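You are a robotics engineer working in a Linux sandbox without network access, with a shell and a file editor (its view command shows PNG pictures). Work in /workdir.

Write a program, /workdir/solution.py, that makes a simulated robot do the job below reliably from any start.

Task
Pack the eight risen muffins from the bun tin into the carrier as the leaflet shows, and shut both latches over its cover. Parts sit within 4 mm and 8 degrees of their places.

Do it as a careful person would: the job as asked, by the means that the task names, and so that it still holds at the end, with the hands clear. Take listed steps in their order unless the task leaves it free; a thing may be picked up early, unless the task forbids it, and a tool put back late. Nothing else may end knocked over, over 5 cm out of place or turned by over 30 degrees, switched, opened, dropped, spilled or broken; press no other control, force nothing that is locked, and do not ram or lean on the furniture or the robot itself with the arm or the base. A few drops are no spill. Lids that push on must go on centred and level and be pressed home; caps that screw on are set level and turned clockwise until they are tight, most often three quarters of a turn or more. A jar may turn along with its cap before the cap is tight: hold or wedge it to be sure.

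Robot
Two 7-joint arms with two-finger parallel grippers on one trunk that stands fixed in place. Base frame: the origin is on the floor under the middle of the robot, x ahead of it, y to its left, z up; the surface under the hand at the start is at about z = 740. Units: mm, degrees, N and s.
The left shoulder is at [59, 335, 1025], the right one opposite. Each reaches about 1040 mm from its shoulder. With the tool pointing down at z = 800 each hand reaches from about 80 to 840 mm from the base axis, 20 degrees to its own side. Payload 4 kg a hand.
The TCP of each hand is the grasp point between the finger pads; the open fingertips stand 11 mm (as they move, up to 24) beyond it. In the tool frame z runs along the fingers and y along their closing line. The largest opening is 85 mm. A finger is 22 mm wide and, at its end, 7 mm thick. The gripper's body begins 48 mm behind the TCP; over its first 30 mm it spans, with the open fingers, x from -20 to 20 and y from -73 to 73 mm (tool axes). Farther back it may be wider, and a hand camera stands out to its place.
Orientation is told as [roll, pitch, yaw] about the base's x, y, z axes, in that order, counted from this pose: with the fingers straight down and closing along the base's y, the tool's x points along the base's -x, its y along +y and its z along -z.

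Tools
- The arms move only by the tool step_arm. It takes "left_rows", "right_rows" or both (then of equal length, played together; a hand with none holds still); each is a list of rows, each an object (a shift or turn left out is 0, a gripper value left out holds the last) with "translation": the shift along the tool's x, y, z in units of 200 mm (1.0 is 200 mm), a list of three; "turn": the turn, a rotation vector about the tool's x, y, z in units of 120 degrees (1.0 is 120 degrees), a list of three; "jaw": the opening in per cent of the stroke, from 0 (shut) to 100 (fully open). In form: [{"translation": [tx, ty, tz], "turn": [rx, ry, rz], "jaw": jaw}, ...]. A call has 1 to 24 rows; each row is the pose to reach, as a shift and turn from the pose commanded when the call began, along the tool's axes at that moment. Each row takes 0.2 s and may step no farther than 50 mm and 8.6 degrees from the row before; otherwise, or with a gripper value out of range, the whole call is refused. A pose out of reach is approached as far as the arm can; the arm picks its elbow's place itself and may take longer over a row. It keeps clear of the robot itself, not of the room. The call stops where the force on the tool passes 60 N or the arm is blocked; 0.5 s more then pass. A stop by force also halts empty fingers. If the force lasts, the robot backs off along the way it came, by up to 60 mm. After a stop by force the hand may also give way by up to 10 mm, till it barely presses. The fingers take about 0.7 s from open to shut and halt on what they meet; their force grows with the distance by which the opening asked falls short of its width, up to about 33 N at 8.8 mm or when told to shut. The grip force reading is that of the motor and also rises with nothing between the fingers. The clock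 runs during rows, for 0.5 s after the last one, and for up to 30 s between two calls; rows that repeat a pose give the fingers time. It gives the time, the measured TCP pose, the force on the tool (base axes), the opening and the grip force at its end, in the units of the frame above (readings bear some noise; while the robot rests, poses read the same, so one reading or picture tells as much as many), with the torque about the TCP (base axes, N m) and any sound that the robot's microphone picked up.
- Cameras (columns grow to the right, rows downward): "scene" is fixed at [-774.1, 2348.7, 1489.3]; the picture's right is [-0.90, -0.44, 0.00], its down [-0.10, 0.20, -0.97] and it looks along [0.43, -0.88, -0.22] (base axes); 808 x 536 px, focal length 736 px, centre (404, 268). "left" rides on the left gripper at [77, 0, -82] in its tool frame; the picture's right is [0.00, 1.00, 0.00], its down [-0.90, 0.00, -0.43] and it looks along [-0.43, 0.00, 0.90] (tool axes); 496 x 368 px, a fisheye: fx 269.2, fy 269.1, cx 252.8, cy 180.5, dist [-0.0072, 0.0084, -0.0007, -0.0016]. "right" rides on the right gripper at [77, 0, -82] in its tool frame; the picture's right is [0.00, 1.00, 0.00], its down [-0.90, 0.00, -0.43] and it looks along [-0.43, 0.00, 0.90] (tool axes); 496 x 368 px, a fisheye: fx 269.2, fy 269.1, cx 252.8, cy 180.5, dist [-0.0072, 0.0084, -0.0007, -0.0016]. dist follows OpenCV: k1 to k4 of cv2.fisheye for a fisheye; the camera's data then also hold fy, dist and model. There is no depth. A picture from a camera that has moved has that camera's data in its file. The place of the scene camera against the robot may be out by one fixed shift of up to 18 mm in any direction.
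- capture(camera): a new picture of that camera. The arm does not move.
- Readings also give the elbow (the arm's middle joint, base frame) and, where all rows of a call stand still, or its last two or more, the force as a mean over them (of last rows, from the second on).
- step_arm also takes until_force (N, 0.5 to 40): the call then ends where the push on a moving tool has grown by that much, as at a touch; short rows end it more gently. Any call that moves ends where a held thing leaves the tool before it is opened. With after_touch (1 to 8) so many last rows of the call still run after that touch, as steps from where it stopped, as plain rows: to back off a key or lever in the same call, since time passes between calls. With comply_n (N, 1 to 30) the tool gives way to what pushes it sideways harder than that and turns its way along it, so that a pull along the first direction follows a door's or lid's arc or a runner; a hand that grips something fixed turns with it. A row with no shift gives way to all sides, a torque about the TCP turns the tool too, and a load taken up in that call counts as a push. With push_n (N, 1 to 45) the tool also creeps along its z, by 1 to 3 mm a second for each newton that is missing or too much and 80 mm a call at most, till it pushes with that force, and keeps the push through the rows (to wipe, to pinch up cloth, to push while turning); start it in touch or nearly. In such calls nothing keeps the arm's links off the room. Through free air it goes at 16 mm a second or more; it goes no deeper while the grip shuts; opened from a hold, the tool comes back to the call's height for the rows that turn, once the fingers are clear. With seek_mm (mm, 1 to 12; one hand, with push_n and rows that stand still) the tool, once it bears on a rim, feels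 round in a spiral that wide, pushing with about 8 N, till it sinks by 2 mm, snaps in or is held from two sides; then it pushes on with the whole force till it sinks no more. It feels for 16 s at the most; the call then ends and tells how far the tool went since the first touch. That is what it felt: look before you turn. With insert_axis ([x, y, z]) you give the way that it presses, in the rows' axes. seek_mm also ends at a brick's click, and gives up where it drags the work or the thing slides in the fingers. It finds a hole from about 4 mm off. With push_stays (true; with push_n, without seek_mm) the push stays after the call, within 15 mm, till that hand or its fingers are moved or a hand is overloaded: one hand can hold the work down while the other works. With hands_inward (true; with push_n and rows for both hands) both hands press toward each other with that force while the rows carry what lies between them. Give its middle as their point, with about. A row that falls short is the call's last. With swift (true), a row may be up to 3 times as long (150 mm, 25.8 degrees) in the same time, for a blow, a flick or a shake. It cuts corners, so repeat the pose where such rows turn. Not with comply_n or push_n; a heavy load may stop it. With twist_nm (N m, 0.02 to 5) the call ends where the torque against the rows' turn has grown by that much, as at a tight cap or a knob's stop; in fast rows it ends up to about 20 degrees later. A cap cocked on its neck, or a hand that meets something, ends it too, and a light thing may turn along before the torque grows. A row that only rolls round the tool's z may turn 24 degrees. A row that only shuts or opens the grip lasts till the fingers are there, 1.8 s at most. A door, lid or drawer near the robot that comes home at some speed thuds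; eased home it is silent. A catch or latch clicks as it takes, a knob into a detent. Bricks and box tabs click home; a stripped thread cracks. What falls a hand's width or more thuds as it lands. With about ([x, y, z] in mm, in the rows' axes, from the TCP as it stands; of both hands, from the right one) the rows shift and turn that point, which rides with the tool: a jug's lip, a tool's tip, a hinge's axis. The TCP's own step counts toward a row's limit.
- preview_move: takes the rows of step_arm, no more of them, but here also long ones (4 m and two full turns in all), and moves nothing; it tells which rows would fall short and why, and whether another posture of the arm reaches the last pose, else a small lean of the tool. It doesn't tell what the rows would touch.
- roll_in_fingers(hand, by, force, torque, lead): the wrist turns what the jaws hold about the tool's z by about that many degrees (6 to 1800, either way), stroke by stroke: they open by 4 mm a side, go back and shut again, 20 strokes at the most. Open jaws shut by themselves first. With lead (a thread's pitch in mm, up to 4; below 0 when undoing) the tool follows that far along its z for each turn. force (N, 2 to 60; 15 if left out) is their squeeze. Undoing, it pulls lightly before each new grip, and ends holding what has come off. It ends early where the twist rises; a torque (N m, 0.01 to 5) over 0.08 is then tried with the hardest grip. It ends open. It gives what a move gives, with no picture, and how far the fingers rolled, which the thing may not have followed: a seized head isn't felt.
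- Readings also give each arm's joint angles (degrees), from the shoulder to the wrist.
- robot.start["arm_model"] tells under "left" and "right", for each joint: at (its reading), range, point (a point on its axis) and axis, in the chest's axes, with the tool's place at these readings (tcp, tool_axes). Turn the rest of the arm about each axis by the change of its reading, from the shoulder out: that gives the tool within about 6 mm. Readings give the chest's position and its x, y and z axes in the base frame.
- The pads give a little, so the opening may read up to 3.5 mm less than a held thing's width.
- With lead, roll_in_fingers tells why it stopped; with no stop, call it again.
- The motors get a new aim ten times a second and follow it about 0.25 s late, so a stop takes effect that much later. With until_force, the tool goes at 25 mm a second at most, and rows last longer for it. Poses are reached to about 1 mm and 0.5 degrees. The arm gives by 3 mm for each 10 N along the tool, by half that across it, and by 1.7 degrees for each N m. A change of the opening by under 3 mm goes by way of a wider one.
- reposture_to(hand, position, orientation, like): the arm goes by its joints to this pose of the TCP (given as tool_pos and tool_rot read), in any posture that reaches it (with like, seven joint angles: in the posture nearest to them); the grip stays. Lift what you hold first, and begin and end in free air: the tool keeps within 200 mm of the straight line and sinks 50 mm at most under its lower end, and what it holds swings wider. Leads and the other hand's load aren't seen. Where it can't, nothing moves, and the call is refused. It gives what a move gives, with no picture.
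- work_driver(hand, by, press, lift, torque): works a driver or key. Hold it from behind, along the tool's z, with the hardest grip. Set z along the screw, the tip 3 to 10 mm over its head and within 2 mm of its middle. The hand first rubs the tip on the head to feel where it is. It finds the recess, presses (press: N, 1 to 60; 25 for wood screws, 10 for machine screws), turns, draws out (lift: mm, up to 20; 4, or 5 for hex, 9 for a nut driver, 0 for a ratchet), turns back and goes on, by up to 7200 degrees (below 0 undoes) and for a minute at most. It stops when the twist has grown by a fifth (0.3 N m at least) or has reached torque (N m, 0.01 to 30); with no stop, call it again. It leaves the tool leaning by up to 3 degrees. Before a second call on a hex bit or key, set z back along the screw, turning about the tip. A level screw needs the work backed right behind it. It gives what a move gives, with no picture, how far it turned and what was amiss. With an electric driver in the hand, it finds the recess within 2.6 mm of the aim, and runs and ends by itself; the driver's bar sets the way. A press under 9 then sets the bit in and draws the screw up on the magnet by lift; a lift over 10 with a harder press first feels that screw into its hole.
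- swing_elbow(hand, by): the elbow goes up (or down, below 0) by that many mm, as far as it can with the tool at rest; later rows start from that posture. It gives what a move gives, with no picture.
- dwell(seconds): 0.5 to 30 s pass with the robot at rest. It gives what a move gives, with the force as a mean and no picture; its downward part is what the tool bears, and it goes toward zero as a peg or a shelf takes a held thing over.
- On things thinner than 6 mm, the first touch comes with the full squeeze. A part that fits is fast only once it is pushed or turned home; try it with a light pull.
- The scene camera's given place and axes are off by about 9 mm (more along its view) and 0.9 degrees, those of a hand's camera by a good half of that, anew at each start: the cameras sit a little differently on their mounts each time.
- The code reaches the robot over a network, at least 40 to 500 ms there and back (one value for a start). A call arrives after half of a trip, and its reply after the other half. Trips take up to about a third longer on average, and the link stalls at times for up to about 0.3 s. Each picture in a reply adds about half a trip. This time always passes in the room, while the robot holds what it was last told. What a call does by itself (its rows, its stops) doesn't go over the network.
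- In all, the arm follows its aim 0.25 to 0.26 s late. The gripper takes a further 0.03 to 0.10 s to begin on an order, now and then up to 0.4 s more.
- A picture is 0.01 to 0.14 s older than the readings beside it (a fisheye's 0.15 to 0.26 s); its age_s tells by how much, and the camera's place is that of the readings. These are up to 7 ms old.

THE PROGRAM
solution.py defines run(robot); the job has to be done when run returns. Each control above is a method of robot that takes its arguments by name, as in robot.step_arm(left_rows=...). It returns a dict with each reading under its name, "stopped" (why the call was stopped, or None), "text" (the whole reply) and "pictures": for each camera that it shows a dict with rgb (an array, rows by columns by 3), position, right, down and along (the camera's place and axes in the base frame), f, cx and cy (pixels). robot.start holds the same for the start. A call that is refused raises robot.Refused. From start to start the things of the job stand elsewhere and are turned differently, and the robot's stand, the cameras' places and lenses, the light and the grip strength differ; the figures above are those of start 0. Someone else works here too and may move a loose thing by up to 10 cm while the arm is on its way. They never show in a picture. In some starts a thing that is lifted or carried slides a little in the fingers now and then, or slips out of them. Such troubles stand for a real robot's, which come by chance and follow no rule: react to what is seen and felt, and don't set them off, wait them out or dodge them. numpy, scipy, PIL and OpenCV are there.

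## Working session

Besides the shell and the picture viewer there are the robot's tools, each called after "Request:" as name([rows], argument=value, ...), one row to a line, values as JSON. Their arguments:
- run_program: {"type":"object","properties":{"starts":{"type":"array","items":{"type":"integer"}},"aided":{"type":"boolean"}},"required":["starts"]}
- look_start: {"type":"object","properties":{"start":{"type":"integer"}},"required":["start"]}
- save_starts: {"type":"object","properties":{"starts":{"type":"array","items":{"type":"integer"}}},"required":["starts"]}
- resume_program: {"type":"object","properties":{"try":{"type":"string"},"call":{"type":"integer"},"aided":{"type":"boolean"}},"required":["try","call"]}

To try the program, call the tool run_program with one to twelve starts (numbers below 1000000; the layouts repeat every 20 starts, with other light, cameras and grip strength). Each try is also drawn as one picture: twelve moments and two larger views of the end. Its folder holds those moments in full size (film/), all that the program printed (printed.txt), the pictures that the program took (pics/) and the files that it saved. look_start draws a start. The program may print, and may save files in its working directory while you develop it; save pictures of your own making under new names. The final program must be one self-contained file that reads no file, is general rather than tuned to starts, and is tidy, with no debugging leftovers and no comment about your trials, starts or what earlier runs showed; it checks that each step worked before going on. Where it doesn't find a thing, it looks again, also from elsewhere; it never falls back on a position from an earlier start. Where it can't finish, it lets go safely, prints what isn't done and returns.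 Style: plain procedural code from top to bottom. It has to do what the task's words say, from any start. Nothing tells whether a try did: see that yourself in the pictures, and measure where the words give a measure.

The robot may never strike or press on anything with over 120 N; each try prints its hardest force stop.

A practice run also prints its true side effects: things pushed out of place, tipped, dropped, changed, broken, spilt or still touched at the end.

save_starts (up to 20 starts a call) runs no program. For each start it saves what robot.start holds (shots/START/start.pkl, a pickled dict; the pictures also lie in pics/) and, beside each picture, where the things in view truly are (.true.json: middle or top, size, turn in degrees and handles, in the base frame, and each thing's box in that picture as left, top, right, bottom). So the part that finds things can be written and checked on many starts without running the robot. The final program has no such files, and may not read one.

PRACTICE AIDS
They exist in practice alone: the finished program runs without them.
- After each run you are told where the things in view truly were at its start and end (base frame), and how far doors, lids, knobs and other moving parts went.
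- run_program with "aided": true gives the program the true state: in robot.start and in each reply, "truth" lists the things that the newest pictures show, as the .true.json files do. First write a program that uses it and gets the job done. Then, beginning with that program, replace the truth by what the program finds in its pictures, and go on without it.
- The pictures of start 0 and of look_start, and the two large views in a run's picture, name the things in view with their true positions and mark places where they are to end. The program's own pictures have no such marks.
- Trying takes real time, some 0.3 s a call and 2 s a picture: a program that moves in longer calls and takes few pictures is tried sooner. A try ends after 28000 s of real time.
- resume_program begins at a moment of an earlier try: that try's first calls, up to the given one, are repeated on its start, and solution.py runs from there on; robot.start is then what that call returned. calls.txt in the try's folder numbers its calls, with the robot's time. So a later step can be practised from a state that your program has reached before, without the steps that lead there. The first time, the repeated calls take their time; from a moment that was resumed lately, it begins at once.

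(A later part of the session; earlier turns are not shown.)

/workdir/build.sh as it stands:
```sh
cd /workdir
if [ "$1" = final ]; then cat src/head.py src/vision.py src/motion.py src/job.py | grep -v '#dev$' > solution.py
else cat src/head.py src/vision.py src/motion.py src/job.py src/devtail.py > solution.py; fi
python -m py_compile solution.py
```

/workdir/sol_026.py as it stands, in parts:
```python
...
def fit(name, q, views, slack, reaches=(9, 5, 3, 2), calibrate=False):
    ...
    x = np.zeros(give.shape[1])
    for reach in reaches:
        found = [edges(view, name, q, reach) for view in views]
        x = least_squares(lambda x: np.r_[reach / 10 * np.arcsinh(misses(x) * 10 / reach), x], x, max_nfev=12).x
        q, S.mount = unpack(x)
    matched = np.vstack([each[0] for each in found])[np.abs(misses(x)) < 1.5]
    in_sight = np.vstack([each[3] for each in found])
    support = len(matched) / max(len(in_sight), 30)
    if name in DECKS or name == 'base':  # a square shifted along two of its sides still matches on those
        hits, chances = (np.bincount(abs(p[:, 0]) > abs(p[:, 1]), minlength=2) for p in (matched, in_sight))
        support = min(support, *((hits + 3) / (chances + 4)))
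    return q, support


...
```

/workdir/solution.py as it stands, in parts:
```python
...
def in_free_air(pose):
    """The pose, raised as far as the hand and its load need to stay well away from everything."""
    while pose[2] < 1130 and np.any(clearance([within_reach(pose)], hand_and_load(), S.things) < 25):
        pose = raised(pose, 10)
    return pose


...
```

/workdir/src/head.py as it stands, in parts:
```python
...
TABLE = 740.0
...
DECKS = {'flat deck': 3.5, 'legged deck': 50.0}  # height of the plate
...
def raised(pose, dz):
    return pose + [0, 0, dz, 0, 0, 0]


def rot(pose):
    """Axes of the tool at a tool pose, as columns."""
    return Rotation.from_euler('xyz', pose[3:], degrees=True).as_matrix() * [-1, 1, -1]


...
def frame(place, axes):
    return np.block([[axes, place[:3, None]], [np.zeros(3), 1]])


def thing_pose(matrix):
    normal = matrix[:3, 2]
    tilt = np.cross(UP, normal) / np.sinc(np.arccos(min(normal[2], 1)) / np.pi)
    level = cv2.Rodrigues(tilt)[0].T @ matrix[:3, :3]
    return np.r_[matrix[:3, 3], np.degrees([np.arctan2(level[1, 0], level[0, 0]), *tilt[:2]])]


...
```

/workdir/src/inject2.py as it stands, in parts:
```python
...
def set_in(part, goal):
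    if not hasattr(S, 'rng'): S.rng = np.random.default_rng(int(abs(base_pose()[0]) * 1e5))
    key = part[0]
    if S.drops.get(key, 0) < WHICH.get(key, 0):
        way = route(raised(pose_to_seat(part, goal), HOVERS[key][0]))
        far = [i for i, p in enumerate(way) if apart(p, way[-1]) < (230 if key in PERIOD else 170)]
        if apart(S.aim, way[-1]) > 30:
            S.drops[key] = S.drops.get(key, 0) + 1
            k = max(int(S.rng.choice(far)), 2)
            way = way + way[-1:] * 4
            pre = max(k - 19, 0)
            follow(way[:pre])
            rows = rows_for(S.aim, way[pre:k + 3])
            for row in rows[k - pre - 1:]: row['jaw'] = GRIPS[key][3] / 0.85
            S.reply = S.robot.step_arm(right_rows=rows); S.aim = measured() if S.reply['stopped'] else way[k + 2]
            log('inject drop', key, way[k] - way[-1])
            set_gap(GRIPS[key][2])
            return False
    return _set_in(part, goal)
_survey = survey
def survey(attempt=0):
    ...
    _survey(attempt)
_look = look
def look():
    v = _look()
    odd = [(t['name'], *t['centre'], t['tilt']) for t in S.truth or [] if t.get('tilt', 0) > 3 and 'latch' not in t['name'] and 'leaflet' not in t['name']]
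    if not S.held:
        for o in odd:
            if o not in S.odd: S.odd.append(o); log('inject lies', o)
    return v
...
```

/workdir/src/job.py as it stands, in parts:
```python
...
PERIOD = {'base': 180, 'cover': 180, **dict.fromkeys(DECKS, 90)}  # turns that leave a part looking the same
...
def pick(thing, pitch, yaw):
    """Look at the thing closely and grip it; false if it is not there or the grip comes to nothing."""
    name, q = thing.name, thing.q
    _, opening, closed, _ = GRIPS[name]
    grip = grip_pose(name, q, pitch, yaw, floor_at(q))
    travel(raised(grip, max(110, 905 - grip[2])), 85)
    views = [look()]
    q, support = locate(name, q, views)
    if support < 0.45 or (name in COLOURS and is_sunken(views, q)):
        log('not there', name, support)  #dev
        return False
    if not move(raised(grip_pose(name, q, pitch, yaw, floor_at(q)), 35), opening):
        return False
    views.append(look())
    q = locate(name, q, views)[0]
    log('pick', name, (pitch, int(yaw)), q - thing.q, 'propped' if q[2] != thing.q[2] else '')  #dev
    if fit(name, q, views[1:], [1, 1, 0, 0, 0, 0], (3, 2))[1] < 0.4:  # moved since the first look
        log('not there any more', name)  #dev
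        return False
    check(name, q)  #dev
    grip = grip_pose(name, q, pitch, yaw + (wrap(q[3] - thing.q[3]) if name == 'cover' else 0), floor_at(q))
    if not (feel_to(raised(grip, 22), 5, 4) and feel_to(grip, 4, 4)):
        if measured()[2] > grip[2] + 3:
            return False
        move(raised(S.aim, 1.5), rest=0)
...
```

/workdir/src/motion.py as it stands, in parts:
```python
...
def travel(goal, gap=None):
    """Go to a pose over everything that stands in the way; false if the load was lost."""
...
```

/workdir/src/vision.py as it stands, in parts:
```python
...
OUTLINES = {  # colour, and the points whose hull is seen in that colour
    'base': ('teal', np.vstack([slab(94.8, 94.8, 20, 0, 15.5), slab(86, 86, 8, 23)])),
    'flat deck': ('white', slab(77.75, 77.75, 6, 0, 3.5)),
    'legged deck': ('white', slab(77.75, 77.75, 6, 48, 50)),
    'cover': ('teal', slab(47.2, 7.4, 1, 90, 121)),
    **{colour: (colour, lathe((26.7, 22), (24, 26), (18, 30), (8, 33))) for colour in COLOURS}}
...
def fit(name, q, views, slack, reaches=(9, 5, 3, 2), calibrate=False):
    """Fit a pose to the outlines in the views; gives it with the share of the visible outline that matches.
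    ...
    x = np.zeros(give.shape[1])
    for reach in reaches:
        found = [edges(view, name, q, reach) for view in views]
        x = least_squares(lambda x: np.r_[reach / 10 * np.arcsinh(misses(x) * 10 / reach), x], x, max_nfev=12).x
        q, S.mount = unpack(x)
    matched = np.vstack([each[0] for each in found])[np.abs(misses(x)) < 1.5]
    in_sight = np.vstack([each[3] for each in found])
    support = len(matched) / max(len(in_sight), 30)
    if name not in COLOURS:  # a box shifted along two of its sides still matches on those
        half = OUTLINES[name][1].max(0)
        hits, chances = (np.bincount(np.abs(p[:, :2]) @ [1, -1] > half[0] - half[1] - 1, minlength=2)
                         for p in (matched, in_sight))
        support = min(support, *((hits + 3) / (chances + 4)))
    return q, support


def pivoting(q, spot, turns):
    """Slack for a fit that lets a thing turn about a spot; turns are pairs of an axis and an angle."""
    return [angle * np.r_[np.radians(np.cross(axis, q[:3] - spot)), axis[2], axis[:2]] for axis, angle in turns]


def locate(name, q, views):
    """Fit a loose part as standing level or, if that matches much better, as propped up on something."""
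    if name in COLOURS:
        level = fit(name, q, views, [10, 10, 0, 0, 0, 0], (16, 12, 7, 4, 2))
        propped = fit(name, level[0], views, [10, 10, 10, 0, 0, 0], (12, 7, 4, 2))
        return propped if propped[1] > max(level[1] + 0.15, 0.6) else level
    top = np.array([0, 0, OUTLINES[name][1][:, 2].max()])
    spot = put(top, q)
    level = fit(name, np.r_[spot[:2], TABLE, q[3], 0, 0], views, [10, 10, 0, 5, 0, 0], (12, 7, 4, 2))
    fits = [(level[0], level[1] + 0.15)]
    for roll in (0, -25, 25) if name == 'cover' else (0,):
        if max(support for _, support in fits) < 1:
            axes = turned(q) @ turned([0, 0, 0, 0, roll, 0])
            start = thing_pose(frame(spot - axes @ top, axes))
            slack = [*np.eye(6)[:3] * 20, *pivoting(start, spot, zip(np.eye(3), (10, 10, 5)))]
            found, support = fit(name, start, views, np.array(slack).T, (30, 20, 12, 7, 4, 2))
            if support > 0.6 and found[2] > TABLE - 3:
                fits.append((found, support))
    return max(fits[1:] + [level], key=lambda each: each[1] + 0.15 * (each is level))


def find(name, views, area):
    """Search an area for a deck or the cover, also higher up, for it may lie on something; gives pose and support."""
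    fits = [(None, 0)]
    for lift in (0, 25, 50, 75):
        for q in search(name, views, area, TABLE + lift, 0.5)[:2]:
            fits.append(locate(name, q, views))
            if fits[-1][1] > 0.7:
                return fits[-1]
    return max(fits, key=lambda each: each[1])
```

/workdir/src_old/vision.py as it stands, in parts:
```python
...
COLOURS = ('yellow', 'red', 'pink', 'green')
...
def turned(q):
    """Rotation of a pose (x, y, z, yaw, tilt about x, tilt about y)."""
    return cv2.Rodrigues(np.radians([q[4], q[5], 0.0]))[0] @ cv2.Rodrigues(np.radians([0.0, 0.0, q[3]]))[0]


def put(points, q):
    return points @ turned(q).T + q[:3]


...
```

```bash
cd /workdir && python - <<'E'
p='src/vision.py'; s=open(p).read()
s=s.replace("""    if name not in COLOURS:  # a box shifted along two of its sides still matches on those
        half = OUTLINES[name][1].max(0)
        hits, chances = (np.bincount(np.abs(p[:, :2]) @ [1, -1] > half[0] - half[1] - 1, minlength=2)
                         for p in (matched, in_sight))
""","""    if name in DECKS or name == 'base':  # a square shifted along two of its sides still matches on those
        hits, chances = (np.bincount(abs(p[:, 0]) > abs(p[:, 1]), minlength=2) for p in (matched, in_sight))
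""")
a=s.index("def locate("); b=s.index("def find(")
s=s[:a]+'''def locate(name, q, views):
    """Fit a loose part as standing level or, if that matches much better, as propped up on something."""
    turn, foot = (0, q[2]) if name in COLOURS else (5, TABLE)
    top = [0, 0, OUTLINES[name][1][:, 2].max()]
    spot = put(top, q)
    best = fit(name, np.r_[spot[:2], foot, q[3], 0, 0], views, [10, 10, 0, turn, 0, 0], (16, 12, 7, 4, 2))
    least = max(best[1] + 0.15, 0.6)
    for roll in (0, -25, 25) if name == 'cover' else (0,):
        axes = turned(q) @ turned([0, 0, 0, 0, roll, 0])
        start = thing_pose(frame(spot - axes @ top, axes))
        slack = [*np.eye(6)[:3] * 3 * max(turn, 3), *pivoting(start, spot, zip(np.eye(3), (2 * turn, 2 * turn, turn)))]
        found, support = fit(name, start, views, np.array(slack).T, (30, 20, 12, 7, 4, 2))
        if support > least and found[2] > TABLE - 3:
            best, least = (found, support), support
    return best


'''.replace("3 * max(turn, 3)","15")+s[b:]
open(p,'w').write(s)
p='src/job.py'; s=open(p).read()
s=s.replace("""    travel(raised(grip, max(110, 905 - grip[2])), 85)
    views = [look()]
""","""    views = []
    for side in (-70, 70) if name == 'cover' else (0,):  # the slope of the cover's handle shows from the sides
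        travel(raised(grip, max(110, 905 - grip[2])) + np.r_[side * rot(grip)[:2, 1], 0, 0, 0, 0], 85)
        views.append(look())
""")
s=s.replace("fit(name, q, views[1:], [1, 1, 0, 0, 0, 0], (3, 2))","fit(name, q, views[-1:], [1, 1, 0, 0, 0, 0], (3, 2))")
open(p,'w').write(s)
E
sh build.sh; python t24.py '024*' 2>&1 | tail -12; python t23.py tilt 027_start20[0127] 027_start210 | grep cove; sed -n '/^def pick/,/^def held_pose/p' src/job.py
```

```text
024_start108 21 yell [-62.1  57.6   0.5] z1 740 tilt 0 0/0 sup 1.00 0.50 0.00
024_start141 59 cove [0.5 0.6 0. ] z1 742 tilt 13 0/0 sup 0.99 0.84 0.85
024_start144 59 cove [1.2 1.1 0. ] z1 745 tilt 15 0/0 sup 1.00 0.87 0.89
024_start144 69 cove [0.6 0.6 0. ] z1 748 tilt 16 0/0 sup 1.00 0.87 0.90
024_start146 41 pink [40.6 49.5  0.5] z1 740 tilt 0 0/0 sup 0.99 0.49 0.00
024_start146 69 cove [ 0.2 -0.5  0. ] z1 745 tilt 15 0/0 sup 0.99 0.88 0.93
flat deck 13  [0.87 0.88 0.9  0.94] [0.91 0.92 0.93 0.95] [0.88 0.88 0.92 0.94] [0.05 0.18 0.49 1.06]
muffin 98  [0.8  0.9  0.99 1.  ] [0.49 0.78 0.96 1.  ] [0.   0.75 0.95 1.  ] [ 0.12  0.16  0.53 84.68]
legged deck 12  [0.97 0.98 0.99 0.99] [0.94 0.96 0.99 0.99] [0.97 0.97 0.98 0.99] [0.14 0.19 0.57 1.32]
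cover 14  [0.81 0.82 0.89 1.  ] [0.79 0.79 0.85 0.96] [0.76 0.78 0.86 0.99] [0.28 0.35 0.85 2.14]
027_start200 107 cove [-0.4 -0.9 -0.5] tilt 5/8 sup 0.98 2.3s
027_start200 117 cove [-1.2  3.5  0.2] tilt 10/7 sup 0.92 3.0s
027_start201 107 cove [-0.4  0.2 -0.7] tilt 28/28 sup 0.94 6.4s
027_start201 117 cove [-0.2 -0.4 -0.7] tilt 27/28 sup 0.95 3.0s
027_start202 137 cove [ 0.4  0.2 -1.2] tilt 20/21 sup 0.81 5.0s
027_start202 147 cove [ 1.1 -0.6 -1.3] tilt 21/21 sup 0.92 2.0s
027_start207 107 cove [ 1.3  0.5 -0.5] tilt 29/28 sup 0.93 4.3s
027_start207 117 cove [ 0.6 -0.4 -0.4] tilt 28/28 sup 0.70 7.0s
027_start207 127 cove [ 0.3 -0.3 -0.2] tilt 28/28 sup 0.72 5.3s
027_start207 137 cove [ 0.4  3.3 -3.6] tilt 31/28 sup 0.84 2.6s
027_start207 147 cove [ 1.1  1.2 -1.8] tilt 30/29 sup 0.92 4.7s
027_start210 107 cove [-5.  -4.  -6.3] tilt 21/27 sup 0.80 3.1s
027_start210 117 cove [-3.7 -4.9 -1.6] tilt 9/13 sup 0.93 3.2s
027_start210 139 cove [-0.5 -0.9 -1.5] tilt 12/14 sup 0.85 3.3s
027_start210 161 cove [ 0.1  0.4 -1.8] tilt 13/14 sup 0.93 8.2s
027_start210 185 cove [-2.2  0.2 -0.5] tilt 13/14 sup 0.93 2.1s
027_start210 209 cove [-3.1 -2.6 -3.4] tilt 11/14 sup 0.91 2.4s
def pick(thing, pitch, yaw):
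    """Look at the thing closely and grip it; false if it is not there or the grip comes to nothing."""
    name, q = thing.name, thing.q
    _, opening, closed, _ = GRIPS[name]
    grip = grip_pose(name, q, pitch, yaw, floor_at(q))
    views = []
    for side in (-70, 70) if name == 'cover' else (0,):  # the slope of the cover's handle shows from the sides
        travel(raised(grip, max(110, 905 - grip[2])) + np.r_[side * rot(grip)[:2, 1], 0, 0, 0, 0], 85)
        views.append(look())
    q, support = locate(name, q, views)
    if support < 0.45 or (name in COLOURS and is_sunken(views, q)):
        log('not there', name, support)  #dev
        return False
    if not move(raised(grip_pose(name, q, pitch, yaw, floor_at(q)), 35), opening):
        return False
    views.append(look())
    q = locate(name, q, views)[0]
    log('pick', name, (pitch, int(yaw)), q - thing.q, 'propped' if q[2] != thing.q[2] else '')  #dev
    if fit(name, q, views[-1:], [1, 1, 0, 0, 0, 0], (3, 2))[1] < 0.4:  # moved since the first look
        log('not there any more', name)  #dev
        return False
    check(name, q)  #dev
    grip = grip_pose(name, q, pitch, yaw + (wrap(q[3] - thing.q[3]) if name == 'cover' else 0), floor_at(q))
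    if not (feel_to(raised(grip, 22), 5, 4) and feel_to(grip, 4, 4)):
        if measured()[2] > grip[2] + 3:
            return False
        move(raised(S.aim, 1.5), rest=0)
    set_gap(closed)
    S.held, S.picked = thing, measured()
    S.grasp = np.linalg.inv(frame(S.picked, rot(S.picked))) @ frame(q, turned(q))
    S.grasp[1, 3] -= (S.grasp @ [0, 0, GRIPS[name][0], 1])[1]  # the fingers have centred it
    forget([thing])
    return holding()


def held_pose(pose):
```

```bash
cd /workdir && python - <<'E'
p='src/job.py'; s=open(p).read()
s=s.replace("""        travel(raised(grip, max(110, 905 - grip[2])) + np.r_[side * rot(grip)[:2, 1], 0, 0, 0, 0], 85)
""","""        travel(in_free_air(grip + np.r_[side * rot(grip)[:2, 1], max(110, 905 - grip[2]), 0, 0, 0]), 85)
""")
open(p,'w').write(s)
p='src/inject2.py'; s=open(p).read()
s=s.replace("(230 if key in PERIOD else 170)","(180 if key in PERIOD else 230)")
open(p,'w').write(s)
E
sh build.sh && cat src/inject2.py >> solution.py && echo "WHICH = {'flat deck': 1, 'legged deck': 1, 'cover': 2, 'yellow': 1, 'red': 1, 'pink': 1, 'green': 1}" >> solution.py && python -m py_compile solution.py
```

```text
(no output)
```

Request:
run_program(starts=[206,210,211,213,214,215,217,218], aided=true)

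```text
start 206: the program ran to its end; ended at 43 s after 21 calls; force stops 0; side effects: none; picture: runs/028_start206/film.png
truly, at the start (base frame, mm): carrier base middle [451.0, -197.0, 751.0], turned -2.0 degrees; flat deck middle [289.0, -470.0, 756.0], turned -101.0 degrees; legged deck middle [491.0, -443.0, 779.0], turned -90.0 degrees; small red muffin middle [539.0, 105.0, 756.0], turned 141.0 degrees; small yellow muffin middle [542.0, 9.0, 756.0], turned 159.0 degrees; small red muffin middle [443.0, -8.0, 759.0], turned 31.0 degrees; small yellow muffin middle [443.0, 65.0, 759.0], turned 106.0 degrees; small green muffin middle [358.0, 230.0, 756.0], turned -81.0 degrees; small pink muffin middle [297.0, -8.0, 759.0], turned 78.0 degrees; small green muffin middle [370.0, -8.0, 759.0], turned 125.0 degrees; small pink muffin middle [264.0, -98.0, 756.0], turned -127.0 degrees; carrier cover middle [365.0, -704.0, 801.0], turned -112.0 degrees; sunken muffin middle [370.0, 65.0, 755.0], turned 12.0 degrees; bun tin middle [370.0, 65.0, 748.0], turned -90.0 degrees; carrier right latch middle [566.0, -201.0, 755.0], turned to 65.0 degrees (shut 0.0, open 65.0); carrier leaflet middle [705.0, -153.0, 873.0], turned -91.0 degrees
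truly, at the end (base frame, mm): carrier base middle [451.0, -197.0, 751.0], turned -2.0 degrees; flat deck middle [289.0, -470.0, 756.0], turned -101.0 degrees; legged deck middle [491.0, -443.0, 779.0], turned -90.0 degrees; small red muffin middle [539.0, 105.0, 756.0], turned 141.0 degrees; small yellow muffin middle [542.0, 9.0, 756.0], turned 159.0 degrees; small red muffin middle [443.0, -8.0, 759.0], turned 31.0 degrees; small yellow muffin middle [443.0, 65.0, 759.0], turned 106.0 degrees; small green muffin middle [358.0, 230.0, 756.0], turned -81.0 degrees; small pink muffin middle [297.0, -8.0, 759.0], turned 78.0 degrees; small green muffin middle [370.0, -8.0, 759.0], turned 125.0 degrees; small pink muffin middle [264.0, -98.0, 756.0], turned -127.0 degrees; carrier cover middle [365.0, -704.0, 801.0], turned -112.0 degrees; folded blue t-shirt middle [542.0, 471.0, 771.0], turned -89.0 degrees; folded navy t-shirt middle [545.0, 475.0, 750.0], turned -91.0 degrees
truly, parts that move: carrier right latch turns from 0 (shut) to 65 (open) degrees: 65 at the start, 65 to 65 on the way, 65 at the end; carrier left latch turns from 0 (shut) to 65 (open) degrees: 65 at the start, 65 to 65 on the way, 65 at the end
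 (most recent call last):
  File "solution.py", line 1179, in run
    try: _run(robot)
         ~~~~^^^^^^^
  File "solution.py", line 1135, in run
    calibrate()
    ~~~~~~~~~^^
  File "solution.py", line 746, in calibrate
    matches = search('base', table, WORKSPACE, least=0.55)
  File "solution.py", line 225, in search
    charts = [chart(views, colour, grid, foot + z) for colour, z, *_ in layers(name, x, y)]
              ~~~~~^^^^^^^^^^^^^^^^^^^^^^^^^^^^^^^
  File "solution.py", line 210, in chart
    for view in views:
                ^^^^^
TypeError: 'NoneType' object is not iterable

start 210: the program ran to its end; ended at 38 s after 20 calls; force stops 0; side effects: none; picture: runs/028_start210/film.png
truly, at the start (base frame, mm): carrier base middle [369.0, -121.0, 751.0], turned 93.0 degrees; flat deck middle [345.0, -379.0, 756.0], turned -87.0 degrees; legged deck middle [540.0, -382.0, 779.0], turned 95.0 degrees; small red muffin middle [312.0, 283.0, 756.0], turned 17.0 degrees; small yellow muffin middle [413.0, 283.0, 756.0], turned 122.0 degrees; small red muffin middle [635.0, 66.0, 756.0], turned -27.0 degrees; small yellow muffin middle [593.0, -94.0, 756.0], turned 8.0 degrees; small green muffin middle [587.0, 204.0, 756.0], turned -164.0 degrees; small pink muffin middle [347.0, 42.0, 759.0], turned 78.0 degrees; small green muffin middle [420.0, 42.0, 759.0], turned 125.0 degrees; small pink muffin middle [503.0, 298.0, 756.0], turned -69.0 degrees; carrier cover middle [492.0, -655.0, 801.0], turned 44.0 degrees; carrier left latch middle [374.0, -236.0, 755.0], turned to 65.0 degrees (shut 0.0, open 65.0); sunken muffin middle [420.0, 115.0, 755.0], turned 12.0 degrees; bun tin middle [420.0, 115.0, 748.0], turned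 -90.0 degrees; carrier leaflet middle [757.0, -218.0, 873.0], turned -93.0 degrees
truly, at the end (base frame, mm): carrier base middle [369.0, -121.0, 751.0], turned 93.0 degrees; flat deck middle [345.0, -379.0, 756.0], turned -87.0 degrees; legged deck middle [540.0, -382.0, 779.0], turned 95.0 degrees; small red muffin middle [312.0, 283.0, 756.0], turned 17.0 degrees; small yellow muffin middle [413.0, 283.0, 756.0], turned 122.0 degrees; small red muffin middle [635.0, 66.0, 756.0], turned -27.0 degrees; small yellow muffin middle [593.0, -94.0, 756.0], turned 8.0 degrees; small green muffin middle [587.0, 204.0, 756.0], turned -164.0 degrees; small pink muffin middle [347.0, 42.0, 759.0], turned 78.0 degrees; small green muffin middle [420.0, 42.0, 759.0], turned 125.0 degrees; small pink muffin middle [503.0, 298.0, 756.0], turned -69.0 degrees; carrier cover middle [492.0, -655.0, 801.0], turned 44.0 degrees
truly, parts that move: carrier left latch turns from 0 (shut) to 65 (open) degrees: 65 at the start, 65 to 65 on the way, 65 at the end; carrier right latch turns from 0 (shut) to 65 (open) degrees: 59.6 at the start, 59.6 to 59.6 on the way, 59.6 at the end
 (most recent call last):
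  File "solution.py", line 1179, in run
    try: _run(robot)
         ~~~~^^^^^^^
  File "solution.py", line 1135, in run
    calibrate()
    ~~~~~~~~~^^
  File "solution.py", line 746, in calibrate
    matches = search('base', table, WORKSPACE, least=0.55)
  File "solution.py", line 225, in search
    charts = [chart(views, colour, grid, foot + z) for colour, z, *_ in layers(name, x, y)]
              ~~~~~^^^^^^^^^^^^^^^^^^^^^^^^^^^^^^^
  File "solution.py", line 210, in chart
    for view in views:
                ^^^^^
TypeError: 'NoneType' object is not iterable

start 211: the program ran to its end; ended at 38 s after 20 calls; force stops 0; side effects: none; picture: runs/028_start211/film.png
truly, at the start (base frame, mm): carrier base middle [432.0, -122.0, 751.0], turned 84.0 degrees; flat deck middle [335.0, -353.0, 756.0], turned -88.0 degrees; legged deck middle [536.0, -345.0, 779.0], turned -89.0 degrees; small red muffin middle [347.0, 165.0, 759.0], turned -35.0 degrees; small yellow muffin middle [463.0, 350.0, 756.0], turned 40.0 degrees; small red muffin middle [614.0, 141.0, 756.0], turned -11.0 degrees; small yellow muffin middle [493.0, 165.0, 759.0], turned 106.0 degrees; small green muffin middle [284.0, 346.0, 756.0], turned 153.0 degrees; small pink muffin middle [347.0, 92.0, 759.0], turned 78.0 degrees; small green muffin middle [575.0, 44.0, 756.0], turned 71.0 degrees; small pink muffin middle [591.0, 241.0, 756.0], turned 158.0 degrees; carrier cover middle [514.0, -593.0, 801.0], turned 123.0 degrees; sunken muffin middle [420.0, 165.0, 755.0], turned 12.0 degrees; bun tin middle [420.0, 165.0, 748.0], turned -90.0 degrees; carrier left latch middle [420.0, -236.0, 755.0], turned to 65.0 degrees (shut 0.0, open 65.0); carrier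 right latch middle [444.0, -8.0, 755.0], turned to 65.0 degrees (shut 0.0, open 65.0)
truly, at the end (base frame, mm): carrier base middle [432.0, -122.0, 751.0], turned 84.0 degrees; flat deck middle [335.0, -353.0, 756.0], turned -88.0 degrees; legged deck middle [536.0, -345.0, 779.0], turned -89.0 degrees; small red muffin middle [347.0, 165.0, 759.0], turned -35.0 degrees; small yellow muffin middle [463.0, 350.0, 756.0], turned 40.0 degrees; small red muffin middle [614.0, 141.0, 756.0], turned -11.0 degrees; small yellow muffin middle [493.0, 165.0, 759.0], turned 106.0 degrees; small green muffin middle [284.0, 346.0, 756.0], turned 153.0 degrees; small pink muffin middle [347.0, 92.0, 759.0], turned 78.0 degrees; small green muffin middle [575.0, 44.0, 756.0], turned 71.0 degrees; small pink muffin middle [591.0, 241.0, 756.0], turned 158.0 degrees; carrier cover middle [514.0, -593.0, 801.0], turned 123.0 degrees; folded blue t-shirt middle [592.0, 571.0, 771.0], turned -89.0 degrees
truly, parts that move: carrier left latch turns from 0 (shut) to 65 (open) degrees: 65 at the start, 65 to 65 on the way, 65 at the end; carrier right latch turns from 0 (shut) to 65 (open) degrees: 65 at the start, 65 to 65 on the way, 65 at the end
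 (most recent call last):
  File "solution.py", line 1179, in run
    try: _run(robot)
         ~~~~^^^^^^^
  File "solution.py", line 1135, in run
    calibrate()
    ~~~~~~~~~^^
  File "solution.py", line 746, in calibrate
    matches = search('base', table, WORKSPACE, least=0.55)
  File "solution.py", line 225, in search
    charts = [chart(views, colour, grid, foot + z) for colour, z, *_ in layers(name, x, y)]
              ~~~~~^^^^^^^^^^^^^^^^^^^^^^^^^^^^^^^
  File "solution.py", line 210, in chart
    for view in views:
                ^^^^^
TypeError: 'NoneType' object is not iterable

start 213: the program ran to its end; ended at 35 s after 20 calls; force stops 0; side effects: none; picture: runs/028_start213/film.png
truly, at the start (base frame, mm): carrier base middle [443.0, -123.0, 751.0], turned -103.0 degrees; flat deck middle [300.0, -363.0, 756.0], turned -89.0 degrees; legged deck middle [505.0, -403.0, 779.0], turned -10.0 degrees; small red muffin middle [297.0, 165.0, 759.0], turned -35.0 degrees; small yellow muffin middle [278.0, 20.0, 756.0], turned -89.0 degrees; small red muffin middle [577.0, 202.0, 756.0], turned 4.0 degrees; small yellow muffin middle [530.0, 58.0, 756.0], turned -55.0 degrees; small green muffin middle [352.0, 336.0, 756.0], turned 178.0 degrees; small pink muffin middle [271.0, -57.0, 756.0], turned 172.0 degrees; small green muffin middle [370.0, 92.0, 759.0], turned 125.0 degrees; small pink muffin middle [529.0, 325.0, 756.0], turned -152.0 degrees; carrier cover middle [375.0, -637.0, 801.0], turned -108.0 degrees; carrier right latch middle [418.0, -234.0, 755.0], turned to 65.0 degrees (shut 0.0, open 65.0); sunken muffin middle [370.0, 165.0, 755.0], turned 12.0 degrees; bun tin middle [370.0, 165.0, 748.0],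 turned -90.0 degrees; carrier left latch middle [469.0, -11.0, 755.0], turned to 65.0 degrees (shut 0.0, open 65.0)
truly, at the end (base frame, mm): carrier base middle [443.0, -123.0, 751.0], turned -103.0 degrees; flat deck middle [300.0, -363.0, 756.0], turned -89.0 degrees; legged deck middle [505.0, -403.0, 779.0], turned -10.0 degrees; small red muffin middle [297.0, 165.0, 759.0], turned -35.0 degrees; small yellow muffin middle [278.0, 20.0, 756.0], turned -89.0 degrees; small red muffin middle [577.0, 202.0, 756.0], turned 4.0 degrees; small yellow muffin middle [530.0, 58.0, 756.0], turned -55.0 degrees; small green muffin middle [352.0, 336.0, 756.0], turned 178.0 degrees; small pink muffin middle [271.0, -57.0, 756.0], turned 172.0 degrees; small green muffin middle [370.0, 92.0, 759.0], turned 125.0 degrees; small pink muffin middle [529.0, 325.0, 756.0], turned -152.0 degrees; carrier cover middle [375.0, -637.0, 801.0], turned -108.0 degrees; folded blue t-shirt middle [542.0, 571.0, 771.0], turned -89.0 degrees; folded navy t-shirt middle [545.0, 575.0, 750.0], turned -91.0 degrees
truly, parts that move: carrier right latch turns from 0 (shut) to 65 (open) degrees: 65 at the start, 65 to 65 on the way, 65 at the end; carrier left latch turns from 0 (shut) to 65 (open) degrees: 65 at the start, 65 to 65 on the way, 65 at the end
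 (most recent call last):
  File "solution.py", line 1179, in run
    try: _run(robot)
         ~~~~^^^^^^^
  File "solution.py", line 1135, in run
    calibrate()
    ~~~~~~~~~^^
  File "solution.py", line 746, in calibrate
    matches = search('base', table, WORKSPACE, least=0.55)
  File "solution.py", line 225, in search
    charts = [chart(views, colour, grid, foot + z) for colour, z, *_ in layers(name, x, y)]
              ~~~~~^^^^^^^^^^^^^^^^^^^^^^^^^^^^^^^
  File "solution.py", line 210, in chart
    for view in views:
                ^^^^^
TypeError: 'NoneType' object is not iterable

start 214: the program ran to its end; ended at 48 s after 21 calls; force stops 0; side effects: none; picture: runs/028_start214/film.png
truly, at the start (base frame, mm): carrier base middle [408.0, -246.0, 751.0], turned -87.0 degrees; flat deck middle [341.0, -489.0, 756.0], turned -91.0 degrees; legged deck middle [533.0, -486.0, 779.0], turned -95.0 degrees; small red muffin middle [412.0, 207.0, 756.0], turned 104.0 degrees; small yellow muffin middle [420.0, 88.0, 759.0], turned 40.0 degrees; small red muffin middle [598.0, 38.0, 756.0], turned -59.0 degrees; small yellow muffin middle [493.0, 15.0, 759.0], turned 106.0 degrees; small green muffin middle [347.0, 88.0, 759.0], turned -7.0 degrees; small pink muffin middle [576.0, -91.0, 756.0], turned -103.0 degrees; small green muffin middle [420.0, -58.0, 759.0], turned 125.0 degrees; small pink muffin middle [582.0, 182.0, 756.0], turned 136.0 degrees; carrier cover middle [458.0, -732.0, 801.0], turned 58.0 degrees; carrier leaflet middle [750.0, -257.0, 873.0], turned -89.0 degrees; carrier right latch middle [413.0, -361.0, 755.0], turned to 65.0 degrees (shut 0.0, open 65.0); sunken muffin middle [420.0, 15.0, 755.0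], turned 12.0 degrees; bun tin middle [420.0, 15.0, 748.0], turned -90.0 degrees
truly, at the end (base frame, mm): carrier base middle [408.0, -246.0, 751.0], turned -87.0 degrees; flat deck middle [341.0, -489.0, 756.0], turned -91.0 degrees; legged deck middle [533.0, -486.0, 779.0], turned -95.0 degrees; small red muffin middle [412.0, 207.0, 756.0], turned 104.0 degrees; small yellow muffin middle [420.0, 88.0, 759.0], turned 40.0 degrees; small red muffin middle [598.0, 38.0, 756.0], turned -59.0 degrees; small yellow muffin middle [493.0, 15.0, 759.0], turned 106.0 degrees; small green muffin middle [347.0, 88.0, 759.0], turned -7.0 degrees; small pink muffin middle [576.0, -91.0, 756.0], turned -103.0 degrees; small green muffin middle [420.0, -58.0, 759.0], turned 125.0 degrees; small pink muffin middle [582.0, 182.0, 756.0], turned 136.0 degrees; carrier cover middle [458.0, -732.0, 801.0], turned 58.0 degrees; carrier right latch middle [413.0, -361.0, 755.0], turned to 65.0 degrees (shut 0.0, open 65.0)
truly, parts that move: carrier right latch turns from 0 (shut) to 65 (open) degrees: 65 at the start, 65 to 65 on the way, 65 at the end; carrier left latch turns from 0 (shut) to 65 (open) degrees: 65 at the start, 65 to 65 on the way, 65 at the end
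 (most recent call last):
  File "solution.py", line 1179, in run
    try: _run(robot)
         ~~~~^^^^^^^
  File "solution.py", line 1135, in run
    calibrate()
    ~~~~~~~~~^^
  File "solution.py", line 746, in calibrate
    matches = search('base', table, WORKSPACE, least=0.55)
  File "solution.py", line 225, in search
    charts = [chart(views, colour, grid, foot + z) for colour, z, *_ in layers(name, x, y)]
              ~~~~~^^^^^^^^^^^^^^^^^^^^^^^^^^^^^^^
  File "solution.py", line 210, in chart
    for view in views:
                ^^^^^
TypeError: 'NoneType' object is not iterable

start 215: the program ran to its end; ended at 41 s after 20 calls; force stops 0; side effects: none; picture: runs/028_start215/film.png
truly, at the start (base frame, mm): carrier base middle [505.0, -161.0, 751.0], turned -93.0 degrees; flat deck middle [397.0, -384.0, 756.0], turned -80.0 degrees; legged deck middle [605.0, -377.0, 779.0], turned 99.0 degrees; small red muffin middle [397.0, 115.0, 759.0], turned -35.0 degrees; small yellow muffin middle [351.0, 299.0, 756.0], turned -10.0 degrees; small red muffin middle [639.0, 49.0, 756.0], turned -173.0 degrees; small yellow muffin middle [335.0, -64.0, 756.0], turned -21.0 degrees; small green muffin middle [656.0, 161.0, 756.0], turned -120.0 degrees; small pink muffin middle [670.0, -62.0, 756.0], turned -96.0 degrees; small green muffin middle [470.0, 42.0, 759.0], turned 125.0 degrees; small pink muffin middle [474.0, 287.0, 756.0], turned -9.0 degrees; carrier cover middle [495.0, -640.0, 801.0], turned 164.0 degrees; carrier right latch middle [499.0, -276.0, 755.0], turned to 65.0 degrees (shut 0.0, open 65.0); sunken muffin middle [470.0, 115.0, 755.0], turned 12.0 degrees; bun tin middle [470.0, 115.0, 748.0],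 turned -90.0 degrees; carrier left latch middle [510.0, -47.0, 755.0], turned to 65.0 degrees (shut 0.0, open 65.0)
truly, at the end (base frame, mm): carrier base middle [505.0, -161.0, 751.0], turned -93.0 degrees; flat deck middle [397.0, -384.0, 756.0], turned -80.0 degrees; legged deck middle [605.0, -377.0, 779.0], turned 99.0 degrees; small red muffin middle [397.0, 115.0, 759.0], turned -35.0 degrees; small yellow muffin middle [351.0, 299.0, 756.0], turned -10.0 degrees; small red muffin middle [639.0, 49.0, 756.0], turned -173.0 degrees; small yellow muffin middle [335.0, -64.0, 756.0], turned -21.0 degrees; small green muffin middle [656.0, 161.0, 756.0], turned -120.0 degrees; small pink muffin middle [670.0, -62.0, 756.0], turned -96.0 degrees; small green muffin middle [470.0, 42.0, 759.0], turned 125.0 degrees; small pink muffin middle [474.0, 287.0, 756.0], turned -9.0 degrees; carrier cover middle [495.0, -640.0, 801.0], turned 164.0 degrees
truly, parts that move: carrier right latch turns from 0 (shut) to 65 (open) degrees: 65 at the start, 65 to 65 on the way, 65 at the end; carrier left latch turns from 0 (shut) to 65 (open) degrees: 65 at the start, 65 to 65 on the way, 65 at the end
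 (most recent call last):
  File "solution.py", line 1179, in run
    try: _run(robot)
         ~~~~^^^^^^^
  File "solution.py", line 1135, in run
    calibrate()
    ~~~~~~~~~^^
  File "solution.py", line 746, in calibrate
    matches = search('base', table, WORKSPACE, least=0.55)
  File "solution.py", line 225, in search
    charts = [chart(views, colour, grid, foot + z) for colour, z, *_ in layers(name, x, y)]
              ~~~~~^^^^^^^^^^^^^^^^^^^^^^^^^^^^^^^
  File "solution.py", line 210, in chart
    for view in views:
                ^^^^^
TypeError: 'NoneType' object is not iterable

start 217: the program ran to its end; ended at 39 s after 20 calls; force stops 0; side effects: none; picture: runs/028_start217/film.png
truly, at the start (base frame, mm): carrier base middle [520.0, -137.0, 751.0], turned 96.0 degrees; flat deck middle [352.0, -377.0, 756.0], turned -93.0 degrees; legged deck middle [544.0, -354.0, 779.0], turned -85.0 degrees; small red muffin middle [560.0, 47.0, 756.0], turned 65.0 degrees; small yellow muffin middle [420.0, 238.0, 759.0], turned 40.0 degrees; small red muffin middle [324.0, -39.0, 756.0], turned -12.0 degrees; small yellow muffin middle [576.0, 157.0, 756.0], turned 76.0 degrees; small green muffin middle [426.0, 349.0, 756.0], turned 144.0 degrees; small pink muffin middle [360.0, -140.0, 756.0], turned -113.0 degrees; small green muffin middle [420.0, 92.0, 759.0], turned 125.0 degrees; small pink muffin middle [493.0, 238.0, 759.0], turned -54.0 degrees; carrier cover middle [486.0, -598.0, 801.0], turned -177.0 degrees; sunken muffin middle [420.0, 165.0, 755.0], turned 12.0 degrees; bun tin middle [420.0, 165.0, 748.0], turned -90.0 degrees; carrier right latch middle [507.0, -23.0, 755.0], turned to 65.0 degrees (shut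 0.0, open 65.0); carrier left latch middle [532.0, -251.0, 755.0], turned to 65.0 degrees (shut 0.0, open 65.0)
truly, at the end (base frame, mm): carrier base middle [520.0, -137.0, 751.0], turned 96.0 degrees; flat deck middle [352.0, -377.0, 756.0], turned -93.0 degrees; legged deck middle [544.0, -354.0, 779.0], turned -85.0 degrees; small red muffin middle [560.0, 47.0, 756.0], turned 65.0 degrees; small yellow muffin middle [420.0, 238.0, 759.0], turned 40.0 degrees; small red muffin middle [324.0, -39.0, 756.0], turned -12.0 degrees; small yellow muffin middle [576.0, 157.0, 756.0], turned 76.0 degrees; small green muffin middle [426.0, 349.0, 756.0], turned 144.0 degrees; small pink muffin middle [360.0, -140.0, 756.0], turned -113.0 degrees; small green muffin middle [420.0, 92.0, 759.0], turned 125.0 degrees; small pink muffin middle [493.0, 238.0, 759.0], turned -54.0 degrees; carrier cover middle [486.0, -598.0, 801.0], turned -177.0 degrees; folded blue t-shirt middle [592.0, 571.0, 771.0], turned -89.0 degrees
truly, parts that move: carrier right latch turns from 0 (shut) to 65 (open) degrees: 65 at the start, 65 to 65 on the way, 65 at the end; carrier left latch turns from 0 (shut) to 65 (open) degrees: 65 at the start, 65 to 65 on the way, 65 at the end
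 (most recent call last):
  File "solution.py", line 1179, in run
    try: _run(robot)
         ~~~~^^^^^^^
  File "solution.py", line 1135, in run
    calibrate()
    ~~~~~~~~~^^
  File "solution.py", line 746, in calibrate
    matches = search('base', table, WORKSPACE, least=0.55)
  File "solution.py", line 225, in search
    charts = [chart(views, colour, grid, foot + z) for colour, z, *_ in layers(name, x, y)]
              ~~~~~^^^^^^^^^^^^^^^^^^^^^^^^^^^^^^^
  File "solution.py", line 210, in chart
    for view in views:
                ^^^^^
TypeError: 'NoneType' object is not iterable

start 218: the program ran to its end; ended at 46 s after 21 calls; force stops 0; side effects: none; picture: runs/028_start218/film.png
truly, at the start (base frame, mm): carrier base middle [391.0, -266.0, 751.0], turned -163.0 degrees; flat deck middle [349.0, -489.0, 756.0], turned -95.0 degrees; legged deck middle [543.0, -486.0, 779.0], turned -87.0 degrees; small red muffin middle [347.0, 15.0, 759.0], turned -35.0 degrees; small yellow muffin middle [589.0, -52.0, 756.0], turned 120.0 degrees; small red muffin middle [581.0, 58.0, 756.0], turned -82.0 degrees; small yellow muffin middle [296.0, 195.0, 756.0], turned 44.0 degrees; small green muffin middle [347.0, 88.0, 759.0], turned -7.0 degrees; small pink muffin middle [588.0, -274.0, 756.0], turned 54.0 degrees; small green muffin middle [420.0, -58.0, 759.0], turned 125.0 degrees; small pink muffin middle [550.0, 198.0, 756.0], turned 149.0 degrees; carrier cover middle [441.0, -706.0, 801.0], turned 97.0 degrees; carrier leaflet middle [767.0, -266.0, 873.0], turned -84.0 degrees; carrier left latch middle [500.0, -233.0, 755.0], turned to 65.0 degrees (shut 0.0, open 65.0); sunken muffin middle [420.0, 15.0, 755.0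], turned 12.0 degrees; bun tin middle [420.0, 15.0, 748.0], turned -90.0 degrees
truly, at the end (base frame, mm): carrier base middle [391.0, -266.0, 751.0], turned -163.0 degrees; flat deck middle [349.0, -489.0, 756.0], turned -95.0 degrees; legged deck middle [543.0, -486.0, 779.0], turned -87.0 degrees; small red muffin middle [347.0, 15.0, 759.0], turned -35.0 degrees; small yellow muffin middle [589.0, -52.0, 756.0], turned 120.0 degrees; small red muffin middle [581.0, 58.0, 756.0], turned -82.0 degrees; small yellow muffin middle [296.0, 195.0, 756.0], turned 44.0 degrees; small green muffin middle [347.0, 88.0, 759.0], turned -7.0 degrees; small pink muffin middle [588.0, -274.0, 756.0], turned 54.0 degrees; small green muffin middle [420.0, -58.0, 759.0], turned 125.0 degrees; small pink muffin middle [550.0, 198.0, 756.0], turned 149.0 degrees; carrier cover middle [441.0, -706.0, 801.0], turned 97.0 degrees; carrier right latch middle [281.0, -299.0, 755.0], turned to 65.0 degrees (shut 0.0, open 65.0)
truly, parts that move: carrier left latch turns from 0 (shut) to 65 (open) degrees: 65 at the start, 65 to 65 on the way, 65 at the end; carrier right latch turns from 0 (shut) to 65 (open) degrees: 65 at the start, 65 to 65 on the way, 65 at the end
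 (most recent call last):
  File "solution.py", line 1179, in run
    try: _run(robot)
         ~~~~^^^^^^^
  File "solution.py", line 1135, in run
    calibrate()
    ~~~~~~~~~^^
  File "solution.py", line 746, in calibrate
    matches = search('base', table, WORKSPACE, least=0.55)
  File "solution.py", line 225, in search
    charts = [chart(views, colour, grid, foot + z) for colour, z, *_ in layers(name, x, y)]
              ~~~~~^^^^^^^^^^^^^^^^^^^^^^^^^^^^^^^
  File "solution.py", line 210, in chart
    for view in views:
                ^^^^^
TypeError: 'NoneType' object is not iterable
```

```bash
cd /workdir && python - <<'E'
p='src/inject2.py'; s=open(p).read()
a=s.index("_survey = survey"); b=s.index("_look = look")
s=s[:a]+s[b:]
open(p,'w').write(s)
E
sh build.sh && cat src/inject2.py >> solution.py && echo "WHICH = {'flat deck': 1, 'legged deck': 1, 'cover': 2, 'yellow': 1, 'red': 1, 'pink': 1, 'green': 1}" >> solution.py && python -m py_compile solution.py; python -m pyflakes solution.py 2>&1 | head; rm -rf runs/028_* runs/025_*
```

```text
python3.13: No module named pyflakes
```

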